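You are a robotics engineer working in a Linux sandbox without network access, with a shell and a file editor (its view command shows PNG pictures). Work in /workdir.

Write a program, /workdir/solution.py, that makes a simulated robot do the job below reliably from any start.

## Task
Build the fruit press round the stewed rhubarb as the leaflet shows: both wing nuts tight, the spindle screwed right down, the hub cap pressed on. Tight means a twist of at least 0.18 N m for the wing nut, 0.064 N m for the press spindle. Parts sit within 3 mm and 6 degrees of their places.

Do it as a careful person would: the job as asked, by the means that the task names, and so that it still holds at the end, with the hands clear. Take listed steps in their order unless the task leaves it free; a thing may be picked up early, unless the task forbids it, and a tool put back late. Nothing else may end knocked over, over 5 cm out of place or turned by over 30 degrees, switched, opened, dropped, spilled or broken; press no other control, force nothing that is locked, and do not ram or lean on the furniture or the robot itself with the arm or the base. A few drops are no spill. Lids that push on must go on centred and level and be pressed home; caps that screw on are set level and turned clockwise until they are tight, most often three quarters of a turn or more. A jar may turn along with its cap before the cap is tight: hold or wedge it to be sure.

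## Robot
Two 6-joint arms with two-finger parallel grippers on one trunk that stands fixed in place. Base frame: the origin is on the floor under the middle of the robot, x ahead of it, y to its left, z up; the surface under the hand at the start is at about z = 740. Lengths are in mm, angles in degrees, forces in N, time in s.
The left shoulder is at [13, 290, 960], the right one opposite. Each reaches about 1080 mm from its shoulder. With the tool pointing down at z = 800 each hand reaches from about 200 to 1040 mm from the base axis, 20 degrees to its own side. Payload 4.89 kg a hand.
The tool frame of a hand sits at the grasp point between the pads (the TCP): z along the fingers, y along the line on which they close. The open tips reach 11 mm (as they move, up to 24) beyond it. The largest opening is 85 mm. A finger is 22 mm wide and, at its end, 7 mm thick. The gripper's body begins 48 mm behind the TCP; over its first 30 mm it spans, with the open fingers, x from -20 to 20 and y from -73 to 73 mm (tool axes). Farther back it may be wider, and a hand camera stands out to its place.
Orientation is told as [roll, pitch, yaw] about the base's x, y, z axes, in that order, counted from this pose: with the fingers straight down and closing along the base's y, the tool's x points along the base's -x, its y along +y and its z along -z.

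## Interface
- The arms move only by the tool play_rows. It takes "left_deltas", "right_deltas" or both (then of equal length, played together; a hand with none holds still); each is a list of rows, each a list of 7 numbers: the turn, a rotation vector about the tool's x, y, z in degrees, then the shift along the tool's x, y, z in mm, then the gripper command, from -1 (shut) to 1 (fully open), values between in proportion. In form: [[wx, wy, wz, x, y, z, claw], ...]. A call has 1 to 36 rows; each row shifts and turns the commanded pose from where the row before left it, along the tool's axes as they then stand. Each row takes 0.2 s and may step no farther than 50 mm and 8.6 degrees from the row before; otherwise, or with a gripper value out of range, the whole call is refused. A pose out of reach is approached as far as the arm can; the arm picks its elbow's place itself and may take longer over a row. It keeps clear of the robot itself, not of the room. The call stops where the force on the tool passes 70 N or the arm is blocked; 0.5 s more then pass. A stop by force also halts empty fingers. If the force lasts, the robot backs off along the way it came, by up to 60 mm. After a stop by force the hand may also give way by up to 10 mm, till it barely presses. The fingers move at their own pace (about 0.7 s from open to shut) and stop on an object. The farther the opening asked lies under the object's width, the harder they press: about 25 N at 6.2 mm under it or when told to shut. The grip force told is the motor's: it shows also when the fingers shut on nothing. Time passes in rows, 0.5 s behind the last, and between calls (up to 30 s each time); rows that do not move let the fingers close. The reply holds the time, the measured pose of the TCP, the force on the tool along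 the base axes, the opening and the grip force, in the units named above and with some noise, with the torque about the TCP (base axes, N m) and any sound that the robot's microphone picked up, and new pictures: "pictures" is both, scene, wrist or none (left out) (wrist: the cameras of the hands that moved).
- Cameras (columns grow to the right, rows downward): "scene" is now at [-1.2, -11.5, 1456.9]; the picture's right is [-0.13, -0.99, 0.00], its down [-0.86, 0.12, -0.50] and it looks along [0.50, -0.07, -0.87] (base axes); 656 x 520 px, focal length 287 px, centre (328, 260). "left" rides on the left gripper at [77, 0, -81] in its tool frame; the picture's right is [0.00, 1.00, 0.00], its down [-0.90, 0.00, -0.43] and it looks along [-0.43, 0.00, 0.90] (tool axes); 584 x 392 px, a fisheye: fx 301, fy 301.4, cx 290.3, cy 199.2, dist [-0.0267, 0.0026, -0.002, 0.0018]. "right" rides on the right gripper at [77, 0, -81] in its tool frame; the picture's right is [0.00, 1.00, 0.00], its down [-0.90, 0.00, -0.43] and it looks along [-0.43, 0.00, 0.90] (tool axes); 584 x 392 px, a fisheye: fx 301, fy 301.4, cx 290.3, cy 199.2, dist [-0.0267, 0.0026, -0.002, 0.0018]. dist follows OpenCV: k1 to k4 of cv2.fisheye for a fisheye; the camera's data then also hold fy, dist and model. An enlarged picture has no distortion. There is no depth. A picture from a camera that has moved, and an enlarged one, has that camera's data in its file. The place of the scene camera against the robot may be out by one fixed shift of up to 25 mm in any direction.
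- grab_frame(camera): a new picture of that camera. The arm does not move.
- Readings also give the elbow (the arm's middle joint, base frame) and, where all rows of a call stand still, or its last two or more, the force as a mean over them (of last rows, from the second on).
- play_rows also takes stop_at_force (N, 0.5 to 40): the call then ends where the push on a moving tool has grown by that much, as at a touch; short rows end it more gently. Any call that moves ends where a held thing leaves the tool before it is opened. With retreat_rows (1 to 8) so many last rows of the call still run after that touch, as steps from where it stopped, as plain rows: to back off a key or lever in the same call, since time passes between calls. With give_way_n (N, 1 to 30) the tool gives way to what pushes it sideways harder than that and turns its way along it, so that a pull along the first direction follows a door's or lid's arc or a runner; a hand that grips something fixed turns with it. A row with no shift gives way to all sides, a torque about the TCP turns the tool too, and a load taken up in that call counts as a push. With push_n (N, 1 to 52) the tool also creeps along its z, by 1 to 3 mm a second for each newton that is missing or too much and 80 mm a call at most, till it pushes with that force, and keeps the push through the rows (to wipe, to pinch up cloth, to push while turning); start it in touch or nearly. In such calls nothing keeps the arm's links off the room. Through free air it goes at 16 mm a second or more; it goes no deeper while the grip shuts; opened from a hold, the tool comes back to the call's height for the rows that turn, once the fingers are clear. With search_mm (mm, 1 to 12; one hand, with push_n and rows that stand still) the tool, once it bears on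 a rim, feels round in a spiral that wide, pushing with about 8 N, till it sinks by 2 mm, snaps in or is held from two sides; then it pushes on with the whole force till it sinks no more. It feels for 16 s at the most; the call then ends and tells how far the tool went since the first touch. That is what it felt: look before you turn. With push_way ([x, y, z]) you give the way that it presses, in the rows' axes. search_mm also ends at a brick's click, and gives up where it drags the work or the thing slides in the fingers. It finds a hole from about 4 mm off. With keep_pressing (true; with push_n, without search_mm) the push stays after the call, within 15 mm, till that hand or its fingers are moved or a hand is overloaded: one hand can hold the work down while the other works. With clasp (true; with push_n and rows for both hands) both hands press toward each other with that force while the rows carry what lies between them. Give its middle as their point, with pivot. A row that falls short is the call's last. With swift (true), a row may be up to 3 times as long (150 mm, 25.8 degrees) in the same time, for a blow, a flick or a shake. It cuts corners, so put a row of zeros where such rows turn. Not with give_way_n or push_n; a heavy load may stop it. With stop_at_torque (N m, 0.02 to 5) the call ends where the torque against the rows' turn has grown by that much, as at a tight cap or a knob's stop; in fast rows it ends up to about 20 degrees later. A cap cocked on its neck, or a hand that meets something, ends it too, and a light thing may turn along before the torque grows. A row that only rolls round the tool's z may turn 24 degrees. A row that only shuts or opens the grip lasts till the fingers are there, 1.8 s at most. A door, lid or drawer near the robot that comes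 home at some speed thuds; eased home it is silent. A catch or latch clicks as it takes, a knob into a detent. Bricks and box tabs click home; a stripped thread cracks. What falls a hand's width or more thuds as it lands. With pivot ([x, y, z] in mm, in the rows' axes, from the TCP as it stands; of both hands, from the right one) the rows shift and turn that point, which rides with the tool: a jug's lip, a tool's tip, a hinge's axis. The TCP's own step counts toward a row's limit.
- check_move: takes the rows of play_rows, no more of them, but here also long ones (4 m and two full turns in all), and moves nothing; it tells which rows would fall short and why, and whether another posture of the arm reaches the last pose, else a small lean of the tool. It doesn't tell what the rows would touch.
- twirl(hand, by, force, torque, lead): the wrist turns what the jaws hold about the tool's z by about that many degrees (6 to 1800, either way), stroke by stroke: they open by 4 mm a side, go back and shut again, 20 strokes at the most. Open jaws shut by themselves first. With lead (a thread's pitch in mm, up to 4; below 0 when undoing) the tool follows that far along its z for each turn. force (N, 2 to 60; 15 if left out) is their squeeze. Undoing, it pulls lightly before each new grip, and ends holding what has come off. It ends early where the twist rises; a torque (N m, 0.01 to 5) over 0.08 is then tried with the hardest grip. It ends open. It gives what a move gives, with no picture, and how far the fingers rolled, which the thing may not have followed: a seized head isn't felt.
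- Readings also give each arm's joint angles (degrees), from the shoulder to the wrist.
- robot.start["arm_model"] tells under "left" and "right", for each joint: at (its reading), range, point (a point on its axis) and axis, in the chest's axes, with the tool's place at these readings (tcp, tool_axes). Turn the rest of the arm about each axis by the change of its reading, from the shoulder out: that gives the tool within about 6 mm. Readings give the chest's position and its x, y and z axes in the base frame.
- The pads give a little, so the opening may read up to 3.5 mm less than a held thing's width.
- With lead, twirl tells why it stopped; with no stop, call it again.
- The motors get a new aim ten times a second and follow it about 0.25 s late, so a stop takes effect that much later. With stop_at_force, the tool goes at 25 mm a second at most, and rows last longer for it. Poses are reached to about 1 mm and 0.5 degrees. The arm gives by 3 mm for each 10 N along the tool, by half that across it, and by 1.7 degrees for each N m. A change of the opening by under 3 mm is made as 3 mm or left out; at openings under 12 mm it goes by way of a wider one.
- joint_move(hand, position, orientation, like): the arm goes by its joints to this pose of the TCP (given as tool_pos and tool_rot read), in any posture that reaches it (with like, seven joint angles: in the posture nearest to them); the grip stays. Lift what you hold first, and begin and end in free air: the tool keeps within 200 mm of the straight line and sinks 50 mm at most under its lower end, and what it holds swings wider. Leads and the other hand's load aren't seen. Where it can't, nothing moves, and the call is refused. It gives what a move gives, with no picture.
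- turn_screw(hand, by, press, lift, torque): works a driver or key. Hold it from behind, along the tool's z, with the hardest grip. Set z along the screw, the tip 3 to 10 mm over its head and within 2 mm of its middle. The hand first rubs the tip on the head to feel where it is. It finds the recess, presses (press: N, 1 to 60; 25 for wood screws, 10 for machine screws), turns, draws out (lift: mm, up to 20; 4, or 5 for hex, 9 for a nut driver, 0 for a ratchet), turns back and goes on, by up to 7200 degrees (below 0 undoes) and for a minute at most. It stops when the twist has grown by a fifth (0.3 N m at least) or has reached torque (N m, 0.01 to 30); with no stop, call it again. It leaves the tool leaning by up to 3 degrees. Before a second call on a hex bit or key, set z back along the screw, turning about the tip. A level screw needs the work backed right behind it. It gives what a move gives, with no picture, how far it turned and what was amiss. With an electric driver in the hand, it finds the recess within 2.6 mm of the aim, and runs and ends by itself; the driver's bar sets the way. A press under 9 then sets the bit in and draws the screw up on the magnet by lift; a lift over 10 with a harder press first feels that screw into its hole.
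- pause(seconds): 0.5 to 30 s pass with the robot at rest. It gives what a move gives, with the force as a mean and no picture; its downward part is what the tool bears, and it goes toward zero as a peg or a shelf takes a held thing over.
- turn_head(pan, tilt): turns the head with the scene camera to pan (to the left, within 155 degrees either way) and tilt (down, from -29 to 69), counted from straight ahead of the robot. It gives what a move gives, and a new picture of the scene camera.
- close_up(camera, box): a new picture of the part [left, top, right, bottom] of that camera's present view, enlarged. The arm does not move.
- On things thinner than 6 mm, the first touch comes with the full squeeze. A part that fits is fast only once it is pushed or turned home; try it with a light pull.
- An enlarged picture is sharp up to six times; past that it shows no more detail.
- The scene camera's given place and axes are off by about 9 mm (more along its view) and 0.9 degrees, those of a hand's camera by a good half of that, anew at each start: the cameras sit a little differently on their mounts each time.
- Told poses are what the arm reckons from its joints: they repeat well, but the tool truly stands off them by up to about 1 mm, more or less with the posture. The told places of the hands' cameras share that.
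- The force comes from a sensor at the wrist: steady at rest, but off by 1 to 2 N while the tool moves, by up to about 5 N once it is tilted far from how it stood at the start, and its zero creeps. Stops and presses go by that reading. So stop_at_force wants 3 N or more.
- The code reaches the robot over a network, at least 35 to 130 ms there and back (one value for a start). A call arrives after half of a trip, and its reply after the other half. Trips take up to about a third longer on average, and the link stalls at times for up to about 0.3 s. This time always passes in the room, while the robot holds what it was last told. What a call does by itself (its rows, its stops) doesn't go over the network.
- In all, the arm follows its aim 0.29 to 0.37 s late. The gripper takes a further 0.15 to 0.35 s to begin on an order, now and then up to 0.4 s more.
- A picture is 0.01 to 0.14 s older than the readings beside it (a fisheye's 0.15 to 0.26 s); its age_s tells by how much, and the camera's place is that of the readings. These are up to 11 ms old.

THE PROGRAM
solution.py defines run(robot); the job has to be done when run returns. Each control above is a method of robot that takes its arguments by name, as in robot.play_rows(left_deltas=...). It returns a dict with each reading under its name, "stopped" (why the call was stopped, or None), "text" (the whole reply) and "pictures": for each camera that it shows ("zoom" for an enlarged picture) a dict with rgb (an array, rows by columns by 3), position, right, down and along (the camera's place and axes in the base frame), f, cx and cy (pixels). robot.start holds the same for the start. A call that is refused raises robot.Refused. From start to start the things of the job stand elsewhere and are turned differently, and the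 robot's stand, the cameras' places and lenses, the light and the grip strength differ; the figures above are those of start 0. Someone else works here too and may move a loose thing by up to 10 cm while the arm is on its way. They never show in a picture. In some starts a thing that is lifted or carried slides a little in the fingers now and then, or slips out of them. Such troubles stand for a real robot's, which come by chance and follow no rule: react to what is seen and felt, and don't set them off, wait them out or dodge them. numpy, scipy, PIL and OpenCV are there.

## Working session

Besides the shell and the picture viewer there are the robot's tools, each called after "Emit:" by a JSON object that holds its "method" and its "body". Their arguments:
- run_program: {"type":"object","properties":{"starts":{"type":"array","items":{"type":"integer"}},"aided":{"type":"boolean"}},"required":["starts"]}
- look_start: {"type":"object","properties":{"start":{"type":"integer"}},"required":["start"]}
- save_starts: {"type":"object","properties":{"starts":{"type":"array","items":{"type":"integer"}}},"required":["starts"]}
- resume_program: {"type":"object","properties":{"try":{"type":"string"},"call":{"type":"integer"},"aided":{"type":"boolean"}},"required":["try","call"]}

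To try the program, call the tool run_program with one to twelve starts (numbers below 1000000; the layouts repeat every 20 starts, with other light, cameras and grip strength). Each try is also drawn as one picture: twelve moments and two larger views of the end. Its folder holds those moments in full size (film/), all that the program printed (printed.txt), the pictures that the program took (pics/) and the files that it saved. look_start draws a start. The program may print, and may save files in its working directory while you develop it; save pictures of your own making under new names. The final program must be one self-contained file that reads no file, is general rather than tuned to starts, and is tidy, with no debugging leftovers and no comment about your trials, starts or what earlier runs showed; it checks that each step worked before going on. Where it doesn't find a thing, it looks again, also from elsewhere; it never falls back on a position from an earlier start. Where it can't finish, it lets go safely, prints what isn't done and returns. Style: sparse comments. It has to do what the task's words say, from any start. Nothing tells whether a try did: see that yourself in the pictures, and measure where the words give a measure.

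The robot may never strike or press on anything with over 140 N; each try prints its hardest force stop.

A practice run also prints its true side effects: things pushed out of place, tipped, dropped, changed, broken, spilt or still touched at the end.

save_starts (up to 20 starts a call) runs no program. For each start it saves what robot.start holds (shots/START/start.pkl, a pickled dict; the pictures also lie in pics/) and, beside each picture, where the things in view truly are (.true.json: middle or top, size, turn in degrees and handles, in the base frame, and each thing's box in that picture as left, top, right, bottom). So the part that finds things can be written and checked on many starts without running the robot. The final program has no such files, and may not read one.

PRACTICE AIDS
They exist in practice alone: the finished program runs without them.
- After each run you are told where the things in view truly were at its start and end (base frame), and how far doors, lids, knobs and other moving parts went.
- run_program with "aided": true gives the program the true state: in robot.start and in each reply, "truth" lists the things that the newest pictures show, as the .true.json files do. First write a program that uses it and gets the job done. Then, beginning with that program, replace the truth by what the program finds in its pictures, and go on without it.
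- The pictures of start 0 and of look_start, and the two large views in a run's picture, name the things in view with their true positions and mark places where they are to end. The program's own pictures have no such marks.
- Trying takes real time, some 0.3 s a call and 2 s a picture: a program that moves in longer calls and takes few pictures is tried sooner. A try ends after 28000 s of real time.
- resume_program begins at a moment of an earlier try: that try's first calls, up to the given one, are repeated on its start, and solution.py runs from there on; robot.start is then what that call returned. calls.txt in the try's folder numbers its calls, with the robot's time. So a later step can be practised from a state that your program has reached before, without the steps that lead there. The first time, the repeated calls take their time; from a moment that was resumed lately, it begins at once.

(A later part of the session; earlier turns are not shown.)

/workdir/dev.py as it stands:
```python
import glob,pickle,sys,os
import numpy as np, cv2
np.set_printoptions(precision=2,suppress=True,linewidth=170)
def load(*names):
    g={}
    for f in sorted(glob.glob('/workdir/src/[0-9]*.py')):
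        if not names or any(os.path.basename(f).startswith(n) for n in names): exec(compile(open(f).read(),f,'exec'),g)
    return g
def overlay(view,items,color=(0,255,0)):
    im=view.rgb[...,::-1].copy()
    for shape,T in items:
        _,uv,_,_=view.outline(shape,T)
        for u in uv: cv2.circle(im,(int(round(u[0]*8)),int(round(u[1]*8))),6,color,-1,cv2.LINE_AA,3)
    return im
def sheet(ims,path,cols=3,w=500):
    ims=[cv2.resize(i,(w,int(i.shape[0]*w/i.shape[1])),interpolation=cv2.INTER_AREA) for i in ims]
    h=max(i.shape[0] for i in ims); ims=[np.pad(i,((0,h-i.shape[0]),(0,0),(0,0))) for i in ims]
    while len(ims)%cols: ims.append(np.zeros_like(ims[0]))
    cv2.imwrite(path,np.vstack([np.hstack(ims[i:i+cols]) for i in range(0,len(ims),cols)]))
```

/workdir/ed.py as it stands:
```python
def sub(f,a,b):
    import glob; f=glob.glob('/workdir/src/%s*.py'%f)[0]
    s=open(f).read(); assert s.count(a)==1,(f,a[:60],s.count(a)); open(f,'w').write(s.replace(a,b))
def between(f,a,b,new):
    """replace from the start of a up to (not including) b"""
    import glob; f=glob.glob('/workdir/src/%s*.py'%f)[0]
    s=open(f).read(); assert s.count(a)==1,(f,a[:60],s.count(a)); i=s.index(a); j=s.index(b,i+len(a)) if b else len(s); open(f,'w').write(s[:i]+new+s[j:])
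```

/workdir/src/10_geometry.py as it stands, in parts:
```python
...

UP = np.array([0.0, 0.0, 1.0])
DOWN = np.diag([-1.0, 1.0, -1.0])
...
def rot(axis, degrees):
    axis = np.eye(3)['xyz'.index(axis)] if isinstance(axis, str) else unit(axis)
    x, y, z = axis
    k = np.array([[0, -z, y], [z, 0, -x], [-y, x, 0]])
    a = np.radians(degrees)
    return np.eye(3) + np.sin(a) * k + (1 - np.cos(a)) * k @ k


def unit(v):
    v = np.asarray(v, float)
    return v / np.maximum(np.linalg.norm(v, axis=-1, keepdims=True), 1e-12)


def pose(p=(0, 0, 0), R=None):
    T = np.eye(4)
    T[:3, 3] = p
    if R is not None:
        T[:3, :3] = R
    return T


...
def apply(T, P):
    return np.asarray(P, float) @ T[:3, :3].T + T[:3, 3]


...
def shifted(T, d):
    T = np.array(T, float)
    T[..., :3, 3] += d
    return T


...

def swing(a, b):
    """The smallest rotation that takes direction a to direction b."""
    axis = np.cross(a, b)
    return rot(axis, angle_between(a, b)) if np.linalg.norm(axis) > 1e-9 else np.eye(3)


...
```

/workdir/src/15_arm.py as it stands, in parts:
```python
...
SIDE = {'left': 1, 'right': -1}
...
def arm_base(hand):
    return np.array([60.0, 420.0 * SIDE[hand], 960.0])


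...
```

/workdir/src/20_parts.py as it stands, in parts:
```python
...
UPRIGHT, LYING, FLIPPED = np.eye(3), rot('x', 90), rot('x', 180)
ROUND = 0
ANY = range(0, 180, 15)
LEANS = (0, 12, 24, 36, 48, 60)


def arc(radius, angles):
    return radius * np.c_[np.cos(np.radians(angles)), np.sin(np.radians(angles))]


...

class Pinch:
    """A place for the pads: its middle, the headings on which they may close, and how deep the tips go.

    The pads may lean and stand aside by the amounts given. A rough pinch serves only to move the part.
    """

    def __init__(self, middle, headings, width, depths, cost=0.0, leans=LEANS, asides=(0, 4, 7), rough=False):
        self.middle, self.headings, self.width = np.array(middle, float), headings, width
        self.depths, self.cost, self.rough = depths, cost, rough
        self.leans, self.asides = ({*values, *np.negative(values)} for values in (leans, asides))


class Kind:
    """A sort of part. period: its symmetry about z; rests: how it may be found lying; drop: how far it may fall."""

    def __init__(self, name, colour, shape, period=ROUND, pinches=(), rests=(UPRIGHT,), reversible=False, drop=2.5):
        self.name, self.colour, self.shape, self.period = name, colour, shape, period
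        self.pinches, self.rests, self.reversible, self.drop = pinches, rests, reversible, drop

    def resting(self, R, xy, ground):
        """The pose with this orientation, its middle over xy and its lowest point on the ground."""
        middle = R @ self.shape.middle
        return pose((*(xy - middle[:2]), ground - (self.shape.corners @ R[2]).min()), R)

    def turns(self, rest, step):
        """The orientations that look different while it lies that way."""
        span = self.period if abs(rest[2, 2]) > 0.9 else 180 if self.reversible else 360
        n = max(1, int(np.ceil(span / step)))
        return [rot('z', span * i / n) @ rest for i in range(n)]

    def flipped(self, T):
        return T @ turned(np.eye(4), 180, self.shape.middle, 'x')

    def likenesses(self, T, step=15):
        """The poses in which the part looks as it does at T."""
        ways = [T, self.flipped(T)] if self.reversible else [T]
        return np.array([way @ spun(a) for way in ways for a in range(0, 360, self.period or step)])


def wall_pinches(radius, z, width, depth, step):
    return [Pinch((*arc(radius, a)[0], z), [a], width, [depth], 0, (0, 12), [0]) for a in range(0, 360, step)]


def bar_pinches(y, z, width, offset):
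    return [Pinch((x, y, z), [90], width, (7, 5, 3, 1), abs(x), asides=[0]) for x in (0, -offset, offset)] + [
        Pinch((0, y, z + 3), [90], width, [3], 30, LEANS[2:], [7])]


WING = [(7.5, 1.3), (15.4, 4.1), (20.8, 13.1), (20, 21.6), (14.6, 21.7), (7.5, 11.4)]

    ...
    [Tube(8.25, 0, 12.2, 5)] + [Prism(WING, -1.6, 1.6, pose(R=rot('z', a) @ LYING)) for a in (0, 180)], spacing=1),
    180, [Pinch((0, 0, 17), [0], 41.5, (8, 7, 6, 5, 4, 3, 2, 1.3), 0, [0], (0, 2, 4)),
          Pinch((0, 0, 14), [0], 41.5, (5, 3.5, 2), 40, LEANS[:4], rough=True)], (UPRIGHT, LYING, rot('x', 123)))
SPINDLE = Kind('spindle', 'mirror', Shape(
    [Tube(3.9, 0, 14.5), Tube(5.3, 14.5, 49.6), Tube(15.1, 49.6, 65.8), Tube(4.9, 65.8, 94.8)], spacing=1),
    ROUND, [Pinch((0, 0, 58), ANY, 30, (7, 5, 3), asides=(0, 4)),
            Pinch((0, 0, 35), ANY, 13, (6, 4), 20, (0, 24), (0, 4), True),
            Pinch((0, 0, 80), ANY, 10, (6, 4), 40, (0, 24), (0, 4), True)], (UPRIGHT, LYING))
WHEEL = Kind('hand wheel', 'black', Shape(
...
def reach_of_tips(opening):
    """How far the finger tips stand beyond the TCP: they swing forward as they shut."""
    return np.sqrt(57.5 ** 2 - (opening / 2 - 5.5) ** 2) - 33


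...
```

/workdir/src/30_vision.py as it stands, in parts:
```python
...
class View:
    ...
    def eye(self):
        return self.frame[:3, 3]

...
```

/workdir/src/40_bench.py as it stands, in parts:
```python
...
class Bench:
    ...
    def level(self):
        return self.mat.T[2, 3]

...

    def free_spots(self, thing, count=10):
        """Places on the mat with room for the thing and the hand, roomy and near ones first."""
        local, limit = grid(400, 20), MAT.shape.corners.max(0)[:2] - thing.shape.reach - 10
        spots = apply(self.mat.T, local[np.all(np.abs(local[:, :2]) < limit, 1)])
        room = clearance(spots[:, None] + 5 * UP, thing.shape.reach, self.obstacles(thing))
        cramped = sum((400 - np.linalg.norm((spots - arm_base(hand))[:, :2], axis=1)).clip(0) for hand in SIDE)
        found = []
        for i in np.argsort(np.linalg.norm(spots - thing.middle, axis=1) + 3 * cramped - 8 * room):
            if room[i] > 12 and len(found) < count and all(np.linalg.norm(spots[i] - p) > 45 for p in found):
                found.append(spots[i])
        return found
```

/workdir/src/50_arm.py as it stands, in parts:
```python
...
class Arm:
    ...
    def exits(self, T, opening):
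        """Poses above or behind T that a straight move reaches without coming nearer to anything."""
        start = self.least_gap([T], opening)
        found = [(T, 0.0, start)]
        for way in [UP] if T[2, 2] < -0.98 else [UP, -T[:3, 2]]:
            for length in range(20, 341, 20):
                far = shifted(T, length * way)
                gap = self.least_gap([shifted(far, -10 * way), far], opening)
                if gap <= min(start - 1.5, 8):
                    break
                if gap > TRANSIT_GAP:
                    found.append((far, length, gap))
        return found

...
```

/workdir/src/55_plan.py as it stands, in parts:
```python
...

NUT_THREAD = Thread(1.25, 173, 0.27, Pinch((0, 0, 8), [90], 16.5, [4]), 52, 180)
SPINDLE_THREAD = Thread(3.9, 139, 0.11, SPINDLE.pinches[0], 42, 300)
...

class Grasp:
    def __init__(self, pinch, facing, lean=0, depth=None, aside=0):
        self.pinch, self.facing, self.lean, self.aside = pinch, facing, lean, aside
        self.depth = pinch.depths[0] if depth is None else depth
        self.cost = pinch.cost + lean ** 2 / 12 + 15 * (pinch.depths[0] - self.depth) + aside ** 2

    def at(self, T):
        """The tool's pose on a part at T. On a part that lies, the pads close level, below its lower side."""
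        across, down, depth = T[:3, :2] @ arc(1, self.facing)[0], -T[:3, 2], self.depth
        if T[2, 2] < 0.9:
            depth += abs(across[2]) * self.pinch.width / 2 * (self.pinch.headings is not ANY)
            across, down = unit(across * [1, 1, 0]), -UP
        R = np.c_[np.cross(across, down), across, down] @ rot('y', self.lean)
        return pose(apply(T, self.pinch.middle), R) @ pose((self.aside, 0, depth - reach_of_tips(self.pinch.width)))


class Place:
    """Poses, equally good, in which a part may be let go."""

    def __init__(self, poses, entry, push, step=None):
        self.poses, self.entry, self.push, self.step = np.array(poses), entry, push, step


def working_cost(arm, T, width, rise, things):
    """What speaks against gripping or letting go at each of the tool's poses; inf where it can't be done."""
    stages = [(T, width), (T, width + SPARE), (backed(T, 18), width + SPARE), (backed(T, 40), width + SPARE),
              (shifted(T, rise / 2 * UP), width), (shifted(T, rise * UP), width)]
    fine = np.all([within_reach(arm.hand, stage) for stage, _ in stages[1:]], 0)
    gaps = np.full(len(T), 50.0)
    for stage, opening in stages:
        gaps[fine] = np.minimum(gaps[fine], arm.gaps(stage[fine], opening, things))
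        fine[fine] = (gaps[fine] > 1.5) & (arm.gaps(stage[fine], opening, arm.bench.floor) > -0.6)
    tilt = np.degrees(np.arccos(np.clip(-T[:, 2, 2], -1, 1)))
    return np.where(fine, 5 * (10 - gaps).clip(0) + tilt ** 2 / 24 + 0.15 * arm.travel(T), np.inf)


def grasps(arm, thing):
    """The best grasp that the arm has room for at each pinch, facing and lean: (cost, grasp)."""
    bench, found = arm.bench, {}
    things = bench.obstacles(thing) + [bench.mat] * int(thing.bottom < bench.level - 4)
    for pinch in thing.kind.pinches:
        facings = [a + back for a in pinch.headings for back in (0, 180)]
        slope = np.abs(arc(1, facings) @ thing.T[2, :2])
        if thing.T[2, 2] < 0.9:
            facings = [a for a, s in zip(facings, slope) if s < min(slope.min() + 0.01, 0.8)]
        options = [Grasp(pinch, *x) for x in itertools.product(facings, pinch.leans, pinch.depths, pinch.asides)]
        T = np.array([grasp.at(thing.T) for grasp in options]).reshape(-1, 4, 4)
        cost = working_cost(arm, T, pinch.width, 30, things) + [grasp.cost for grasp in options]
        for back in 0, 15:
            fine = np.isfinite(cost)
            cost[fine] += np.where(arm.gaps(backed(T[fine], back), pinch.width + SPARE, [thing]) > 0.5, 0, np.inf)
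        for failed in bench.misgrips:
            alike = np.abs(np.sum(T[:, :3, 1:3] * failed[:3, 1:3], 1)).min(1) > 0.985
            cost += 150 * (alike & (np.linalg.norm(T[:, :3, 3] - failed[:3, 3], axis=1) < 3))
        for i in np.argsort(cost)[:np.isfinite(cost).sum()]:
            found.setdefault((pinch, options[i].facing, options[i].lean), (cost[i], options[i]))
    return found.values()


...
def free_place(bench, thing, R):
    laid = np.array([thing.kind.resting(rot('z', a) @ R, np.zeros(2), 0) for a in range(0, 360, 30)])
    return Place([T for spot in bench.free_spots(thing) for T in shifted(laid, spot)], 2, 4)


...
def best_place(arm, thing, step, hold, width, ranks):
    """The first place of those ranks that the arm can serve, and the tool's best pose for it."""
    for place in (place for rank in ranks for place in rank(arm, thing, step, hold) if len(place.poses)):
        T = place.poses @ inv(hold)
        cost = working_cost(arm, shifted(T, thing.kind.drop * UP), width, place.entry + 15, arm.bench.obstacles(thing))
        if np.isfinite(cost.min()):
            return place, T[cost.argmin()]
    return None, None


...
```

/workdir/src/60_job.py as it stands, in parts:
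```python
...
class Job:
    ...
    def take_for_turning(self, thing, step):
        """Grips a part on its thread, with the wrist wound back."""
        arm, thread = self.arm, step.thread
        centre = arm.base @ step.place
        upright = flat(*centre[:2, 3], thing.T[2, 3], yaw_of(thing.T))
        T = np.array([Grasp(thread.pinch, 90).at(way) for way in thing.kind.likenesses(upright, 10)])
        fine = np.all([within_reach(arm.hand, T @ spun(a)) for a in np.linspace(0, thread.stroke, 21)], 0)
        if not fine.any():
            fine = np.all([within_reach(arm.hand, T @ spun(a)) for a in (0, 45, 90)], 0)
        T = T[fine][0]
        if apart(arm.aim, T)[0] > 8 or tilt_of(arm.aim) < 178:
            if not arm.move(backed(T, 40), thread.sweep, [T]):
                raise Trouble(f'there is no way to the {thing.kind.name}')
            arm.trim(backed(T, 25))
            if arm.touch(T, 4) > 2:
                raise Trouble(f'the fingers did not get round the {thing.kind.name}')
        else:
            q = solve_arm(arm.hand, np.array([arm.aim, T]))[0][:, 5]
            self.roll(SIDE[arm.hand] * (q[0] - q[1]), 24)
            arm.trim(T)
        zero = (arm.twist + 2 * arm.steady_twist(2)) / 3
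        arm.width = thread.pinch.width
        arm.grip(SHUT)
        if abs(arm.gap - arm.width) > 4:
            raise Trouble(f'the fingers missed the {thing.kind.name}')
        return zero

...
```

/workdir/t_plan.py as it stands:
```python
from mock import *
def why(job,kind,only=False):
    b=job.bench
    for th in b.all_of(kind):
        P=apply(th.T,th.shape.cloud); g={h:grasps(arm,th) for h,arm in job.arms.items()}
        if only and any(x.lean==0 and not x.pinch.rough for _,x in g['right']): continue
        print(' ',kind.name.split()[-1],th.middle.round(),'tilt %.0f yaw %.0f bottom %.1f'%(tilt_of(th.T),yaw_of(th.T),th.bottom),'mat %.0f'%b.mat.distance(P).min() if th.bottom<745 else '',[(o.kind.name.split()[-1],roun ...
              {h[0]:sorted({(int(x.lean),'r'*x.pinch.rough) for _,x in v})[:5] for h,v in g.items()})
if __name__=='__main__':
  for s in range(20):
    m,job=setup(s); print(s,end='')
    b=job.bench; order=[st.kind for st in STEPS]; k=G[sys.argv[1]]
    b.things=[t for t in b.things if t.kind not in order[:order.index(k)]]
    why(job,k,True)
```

```bash
cd /workdir && python3 - <<'E'
from ed import *
between('20','class Pinch:','class Kind','''def level_ways(headings):
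    return np.c_[arc(1, headings), np.zeros(len(headings))]


ANY = level_ways(range(0, 180, 15))
LEANS = (0, 12, 24, 36, 48, 60)


class Pinch:
    """A place for the pads: its middle, the lines on which they may close, and how deep the tips go.

    The pads may lean and stand aside by the amounts given. On a part that lies askew they reach
    deeper, to both ends of the span. A rough pinch serves only to move the part to a better place.
    """

    def __init__(self, middle, ways, width, depths, cost=0, leans=LEANS, asides=(0, 4, 7), span=0, rough=False):
        self.middle, self.ways = np.array(middle, float), np.vstack([ways, np.negative(ways)])
        self.width, self.depths, self.cost, self.span, self.rough = width, depths, cost, span, rough
        self.leans, self.asides = ({*values, *np.negative(values)} for values in (leans, asides))


''')
sub('20',"ROUND = 0\nANY = range(0, 180, 15)\nLEANS = (0, 12, 24, 36, 48, 60)\n","ROUND = 0\n")
between('20','def wall_pinches','WING =','''def wall_pinches(radius, z, width, depth, step):
    return [Pinch(radius * way + z * UP, way, width, [depth], 0, (0, 12), [0]) for way in level_ways(range(0, 360, step))]


def bar_pinches(y, z, width, offset):
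    plain = [Pinch((x, y, z), Y, width, (7, 5, 3, 1), abs(x), asides=[0]) for x in (0, -offset, offset)]
    return plain + [Pinch((0, y, z + 3), Y, width, [3], 30, LEANS[2:], [7])]


''')
sub('10',"UP = np.array([0.0, 0.0, 1.0])","X, Y, UP = np.eye(3)")
between('20',"    180, [Pinch((0, 0, 17), [0], 41.5","SPINDLE = Kind",'''    180, [Pinch((0, 0, 17), X, 41.5, (8, 7, 6, 5, 4, 3, 2, 1.3), 0, [0], (0, 2, 4), 41.5),
          Pinch((0, 0, 14), X, 41.5, (5, 3.5, 2), 60, LEANS[:4], span=41.5, rough=True),
          Pinch((0, 0, 9), UP, 19, (6, 3, -2.5), 0, LEANS[:4], (0, 3), rough=True)], (UPRIGHT, LYING, rot('x', 123)))
''')
sub('20',"Pinch((0, 0, 35), ANY, 13, (6, 4), 20, (0, 24), (0, 4), True)","Pinch((0, 0, 35), ANY, 13, (6, 4), 20, (0, 24), (0, 4), rough=True)")
sub('20',"Pinch((0, 0, 80), ANY, 10, (6, 4), 40, (0, 24), (0, 4), True)","Pinch((0, 0, 80), ANY, 10, (6, 4), 40, (0, 24), (0, 4), rough=True)")
between('55',"class Grasp:","class Place",'''class Grasp:
    def __init__(self, pinch, facing=0, lean=0, depth=None, aside=0):
        self.pinch, self.facing, self.lean, self.aside = pinch, facing, lean, aside
        self.depth = pinch.depths[0] if depth is None else depth
        self.cost = pinch.cost + lean ** 2 / 12 + 15 * (pinch.depths[0] - self.depth) + aside ** 2

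    def at(self, T):
        """The tool's pose on a part at T. On a part that lies, the pads close level."""
        pinch = self.pinch
        across, down, depth = T[:3, :3] @ pinch.ways[self.facing], -T[:3, 2], self.depth
        if lies(T):
            across, down, depth = unit(across * [1, 1, 0]), -UP, depth + abs(across[2]) * pinch.span / 2
        R = np.c_[np.cross(across, down), across, down] @ rot('y', self.lean)
        return pose(apply(T, pinch.middle), R) @ pose((self.aside, 0, depth - reach_of_tips(pinch.width)))


''')
between('55',"        facings = [a + back for a in pinch.headings","        options = [Grasp(","""        slope = np.abs(pinch.ways @ (thing.T[2, :3] if lies(thing.T) else UP))
        facings = np.flatnonzero(slope < min(slope.min() + 0.01, 0.8))
""")
sub('10',"def swing(a, b):","def lies(T):\n    return T[2, 2] < 0.9\n\n\ndef swing(a, b):")
sub('55',"Pinch((0, 0, 8), [90], 16.5, [4])","Pinch((0, 0, 8), Y, 16.5, [4])")
sub('60',"Grasp(thread.pinch, 90)","Grasp(thread.pinch)")
between('40',"        cramped = sum(","        return found",'''        handy = np.min([np.linalg.norm((spots - arm_base(hand))[:, :2], axis=1) for hand in SIDE], 0) > 350
        found = []
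        for i in np.argsort(np.linalg.norm(spots - thing.middle, axis=1) - 12 * room):
            if handy[i] and room[i] > 12 and len(found) < count and all(np.linalg.norm(spots[i] - p) > 45 for p in found):
                found.append(spots[i])
''')
sub('40',"def free_spots(self, thing, count=10):","def free_spots(self, thing, count=8):")
sub('55',"""    return Place([T for spot in bench.free_spots(thing) for T in shifted(laid, spot)], 2, 4)""",
"""    poses = np.reshape([shifted(laid, spot) for spot in bench.free_spots(thing)], (-1, 4, 4))
    return Place(poses, 2, 4, cost=np.arange(len(poses)) // len(laid) * 20)""")
between('55','    """Poses, equally good',"def working_cost",'''    """Poses in which a part may be let go, and what speaks against each."""

    def __init__(self, poses, entry, push, step=None, cost=0):
        self.poses, self.entry, self.push, self.step, self.cost = np.array(poses), entry, push, step, cost


''')
sub('55',"return place, T[cost.argmin()]","return place, T[np.argmin(cost + place.cost)]")
E
grep -n "swing(" src/*.py | head; export OMP_NUM_THREADS=1; python3 t_plan.py NUT | cut -c1-200
```

```text
src/10_geometry.py:106:def swing(a, b):
0  nut [ 361. -373.  757.] tilt 94 yaw 44 bottom 749.1  [('nut', -1)] {'l': [(-12, 'r'), (12, 'r')], 'r': [(-36, 'r'), (36, 'r')]}
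12  nut [ 279. -248.  759.] tilt 91 yaw -12 bottom 750.8  [] {'l': [(-36, 'r'), (-24, 'r'), (-12, 'r'), (0, ''), (0, 'r')], 'r': [(-36, 'r'), (-24, 'r'), (-12, 'r'), (12, 'r'), (24, 'r')]}
  nut [ 292. -431.  748.] tilt 92 yaw 79 bottom 740.2 mat -2 [] {'l': [], 'r': []}
34  nut [ 516. -491.  748.] tilt 92 yaw -163 bottom 740.1 mat -4 [] {'l': [], 'r': []}
56  nut [ 533. -397.  748.] tilt 90 yaw -114 bottom 740.0 mat 7 [] {'l': [(-36, 'r'), (-24, 'r'), (-12, 'r'), (12, 'r'), (24, 'r')], 'r': [(-36, 'r'), (-24, 'r'), (-12, 'r'), (0, 'r'), (12, 'r')]}
7  nut [ 341. -444.  748.] tilt 90 yaw -90 bottom 740.0 mat 7 [] {'l': [(-24, 'r'), (-12, 'r'), (0, 'r'), (12, 'r'), (24, 'r')], 'r': [(-36, 'r'), (-24, 'r'), (-12, 'r'), (12, 'r'), (24, 'r')]}
8  nut [ 550. -443.  748.] tilt 91 yaw -109 bottom 740.0 mat 3 [] {'l': [(-36, 'r'), (36, 'r')], 'r': [(-36, 'r'), (-24, 'r'), (-12, 'r'), (0, 'r'), (12, 'r')]}
9  nut [ 461. -547.  748.] tilt 90 yaw 85 bottom 740.0 mat 7 [] {'l': [], 'r': [(-36, 'r'), (-24, 'r'), (-12, 'r'), (0, 'r'), (12, 'r')]}
10  nut [ 417. -425.  748.] tilt 90 yaw 157 bottom 740.2 mat -3 [] {'l': [], 'r': []}
11  nut [ 289. -414.  758.] tilt 89 yaw -73 bottom 749.5  [] {'l': [(-36, 'r'), (-24, 'r'), (-12, 'r'), (0, ''), (0, 'r')], 'r': [(-36, 'r'), (-24, 'r'), (24, 'r'), (36, 'r')]}
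121314  nut [ 381. -533.  749.] tilt 127 yaw 17 bottom 740.6 mat 1 [] {'l': [], 'r': [(-12, 'r'), (0, 'r'), (12, 'r')]}
151617  nut [ 591. -316.  759.] tilt 90 yaw 87 bottom 750.9  [('spindle', 5), ('rest', 13)] {'l': [(-12, 'r'), (0, 'r'), (12, 'r')], 'r': [(-36, 'r'), (-24, 'r'), (-12, 'r'), (0, 'r'), (12, 'r')]}
1819  nut [ 452. -485.  749.] tilt 90 yaw 32 bottom 740.8 mat 2 [] {'l': [], 'r': [(-36, 'r'), (-24, 'r'), (-12, 'r'), (0, 'r'), (12, 'r')]}
```

```bash
cd /workdir && export OMP_NUM_THREADS=1; cat > mockall.sh <<'E'
#!/bin/bash
export OMP_NUM_THREADS=1; mkdir -p /tmp/mk; for s in "$@"; do echo $s; done | xargs -P2 -I{} sh -c 'timeout 250 python3 mock.py {} > /tmp/mk/{}.txt 2>&1'
for s in "$@"; do tr -d '\n' < /tmp/mk/$s.txt | sed -e 's/ \[[a-z]*->own tilt [0-9]*\]//g; s/\( TROUBLE[^;]*;\)\1*/\1/g; s/  */ /g; s/\.0//g; s/\. /,/g; s/\.\]/]/g; s/ a0//g' | awk '{ if (length($0)>520) print substr($0,1,400) " ... " substr($0,length($0)-110); else print }'; done
E
chmod +x mockall.sh; ./mockall.sh 0 1 2 3 4 5 6 7 8 9 10 11 12 13 14 15 16 17 18 19
```

```text
0 (board l l12 d7) (block l l0 d7) (pad r l12 d4.5) (collar r l-12 d7) (collar r l24 d7) (washer r l0 d3 a4) (nut r l0 d8 a4) [nut->[ 424,-425] tilt 63] [nut->[ 421,-428] tilt 68] [spindle->[ 491,-223] tilt 82] done 17 sim 1255 calls 706 cpu 44
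1 [nut->[ 477,-383] tilt 62] (nut r l0 d4 a-2) [nut->[ 447,-414] tilt 33] [nut->[ 441,-427] tilt 64] (spindle r l0 d6 rough) [spindle->[ 449,-364] tilt 0] (spindle r l-12 d7) [spindle->[ 600,-252] tilt 80] done 17 sim 1254 calls 737 cpu 47
2 (board l l12 d7) (block l l12 d7) (collar r l-24 d7) (collar r l-24 d7) (nut l l0 d8) [nut->[331,199] tilt 65] TROUBLE there is no way to grip the wing nut;FAILED there is no way to grip the wing nut done 13 sim 897 calls 482 cpu 34
3 [nut->[ 576,-273] tilt 63] [nut->[ 620,-431] tilt 61] (spindle r l24 d5 a-4) [spindle->[ 780,-251] tilt 68] done 17 sim 1201 calls 699 cpu 40
4 [nut->[ 381,-276] tilt 64] TROUBLE there is no way to grip the pressing block;FAILED there is no way to grip the pressing block done 5 sim 413 calls 241 cpu 19
5 (collar r l24 d7) [nut->[ 426,-388] tilt 67] [nut->[ 479,-428] tilt 65] (spindle r l0 d6 rough) [spindle->[ 420,-416] tilt 0] (spindle r l-12 d7) [spindle->[ 599,-253] tilt 81] done 17 sim 1250 calls 724 cpu 46
6 [nut->[ 546,-303] tilt 65] (nut r l0 d6 rough) [nut->[ 538,-318] tilt 0] [nut->[ 536,-329] tilt 64] (spindle r l0 d6 rough) [spindle->[ 652,-154] tilt 88] done 17 sim 1223 calls 720 cpu 51
7 (block r l-24 d7) (pad r l-12 d3 a4) TROUBLE there is no way to grip the spacer collar;FAILED there is no way to grip the spacer collar done 7 sim 367 calls 221 cpu 22
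8 TROUBLE there is no way to grip the spacer collar;FAILED there is no way to grip the spacer collar done 7 sim 425 calls 268 cpu 44
9 (block r l12 d5) (block l l0 d7) (collar r l24 d7) (nut r l0 d6 rough) [nut->[ 424,-469] tilt 0] [nut->[ 420,-480] tilt 64] done 17 sim 1191 calls 685 cpu 41
10 (block r l-24 d7) (collar r l24 d7) [nut->[ 424,-336] tilt 63] [cap->[ 434,-350] tilt 0] [cap->[ 434,-350] tilt 0] [cap->[ 434,-350] tilt 0] [cap->[ 434,-350] tilt 0] [cap->[ 434,-350] tilt 0] [cap->[ 434,-350] tilt 0] [cap->[ 434,-350] tilt 0] [cap->[ 434,-350] tilt 0] [cap->[ 434,-350] tilt 0] [cap->[ 434,-350] tilt 0] [cap->[ 434,-350] tilt 0] [cap->[ 434,-350] tilt 0]FAILED the wing nut does not sit right done 13 sim 1070 calls 688 cpu 77
11 (board r l0 d7) (block l l0 d7) (block l l0 d7) (block l l0 d7) (block l l0 d7) (block r l-36 d3 a-7) (pad r l0 d4.5 a4) (collar r l-24 d7) (collar r l-12 d7) (nut l l0 d8) [nut->[504,81] tilt 64] (nut l l0 d8) [nut->[ 318,-197] tilt 63] (nut r l-12 d5 rough) [nut->[502,-91] tilt 12] (spindle r l0 d6 rough) [spindle->[ 489,-172] tilt 91] done 17 sim 1347 calls 742 cpu 54
12 (block r l-24 d7) (pad r l24 d4.5) (collar r l-12 d7) [nut->[ 505,-179] tilt 66] [nut->[ 420,-478] tilt 65] done 17 sim 1198 calls 679 cpu 43
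13 (collar r l0 d7 a-4) [nut->[ 403,-340] tilt 67] [nut->[ 483,-380] tilt 64] (spindle r l-12 d7 a4) [spindle->[ 597,-204] tilt 77] done 17 sim 1204 calls 695 cpu 45
14 (block r l12 d7) (pad r l-12 d4.5) TROUBLE there is no way to grip the spacer collar;FAILED there is no way to grip the spacer collar done 7 sim 573 calls 271 cpu 34
15 (block r l-12 d7) (collar r l0 d7 a4) (collar r l-12 d7) (nut r l0 d8 a2) [nut->[ 356,-240] tilt 63] [nut->[ 436,-381] tilt 65] (spindle r l-12 d7) [spindle->[ 540,-174] tilt 79] done 17 sim 1222 calls 704 cpu 43
16 (board l l12 d7) (block l l-12 d7) (block r l12 d5) (pad l l0 d4.5 a-4) (pad l l0 d4.5 a4) (pad l l0 d3) (pad l l0 d3) (pad l l0 d4.5 a-4) (pad l l0 d4.5 a4) (pad l l0 d3) (pad l l0 d3) (pad r l48 d4.5 a4) [pad->[282,147] tilt 48] (collar r l-12 d5) (collar r l-12 d7 a4) [nut->[ 417,-432] tilt 63] (nut r l0 d8 a-2) [nut->[ 419,-429] tilt 68] (spindle r l0 d6 rough) [spindle->[464,136] tilt 0] (spindle l l36 d7) [spindle->[ 493,-226] tilt 54] done 17 sim 1341 calls 755 cpu 57
17 (nut r l0 d6 a3 rough) [nut->[ 593,-380] tilt 0] (nut r l0 d6 rough) [nut->[ 593,-377] tilt 0] (nut r l0 d6 rough) [nut->[ 593,-377] tilt 0] (nut r l0 d6 rough) [nut->[ 593,-377] tilt 0] (nut r l0 d6 rough) [nut->[ 593,-377] tilt 0] (nut r l0 d6 rough) [nut->[ 593,-377] tilt 0] (nut r l0 d6 rough) [nut->[ 593,-377] tilt 0] (nut r l0 d6 rough) [nut->[ 593,-377] tilt 0] (nut r l0 d6 rough) [nut-> ... r l0 d6 rough) [nut->[ 593,-377] tilt 0]FAILED the wing nut does not sit right done 12 sim 772 calls 530 cpu 41
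18 (pad r l-12 d3) (collar r l0 d7 a-4) [nut->[ 445,-340] tilt 64] [nut->[ 505,-382] tilt 63] (spindle r l24 d6 a-4 rough) [spindle->[ 489,-346] tilt 24] (spindle r l-12 d7) [spindle->[ 590,-174] tilt 79] done 17 sim 1246 calls 723 cpu 46
19 (block r l-12 d3) (pad r l-12 d3 a7) [nut->[ 410,-410] tilt 65] (nut r l0 d-2.5 rough) [nut->[ 433,-417] tilt 0] [nut->[ 428,-429] tilt 64] (spindle r l0 d6 rough) [spindle->[565,166] tilt 0] (spindle r l-12 d7) [spindle->[ 540,-223] tilt 76] done 17 sim 1316 calls 749 cpu 50
```

```bash
cd /workdir && ls && wc -l src/*
```

```text
M0.pkl
build.py
d6.py
dev.py
ds.py
ed.py
lg.sh
mock.py
mockall.sh
mont.py
pics
runs
sh.sh
shots
solution.py
src
start0
states
t_body.py
t_body2.py
t_c.py
t_c2.py
t_cal.py
t_cap.py
t_chart.py
t_col.py
t_crop.py
t_d.py
t_det.py
t_env.py
t_f.py
t_hsv.py
t_log.py
t_mat.py
t_n.py
t_plan.py
t_s.py
t_sc.py
t_shape.py
t_shape2.py
t_shape3.py
t_shape4.py
t_state.py
t_survey.py
t_truth.py
t_truth2.py
tune.py
x1.py
x2.py
x3.py
x4.py
x5.py
x6.py
   265 src/10_geometry.py
    90 src/15_arm.py
   176 src/20_parts.py
   201 src/30_vision.py
    89 src/35_detect.py
    28 src/36_scene.py
   136 src/40_bench.py
   215 src/50_arm.py
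   168 src/55_plan.py
   473 src/60_job.py
   111 src/90_debug.py
    55 src/explib.py
    57 src/xarm.py
  2064 total
```

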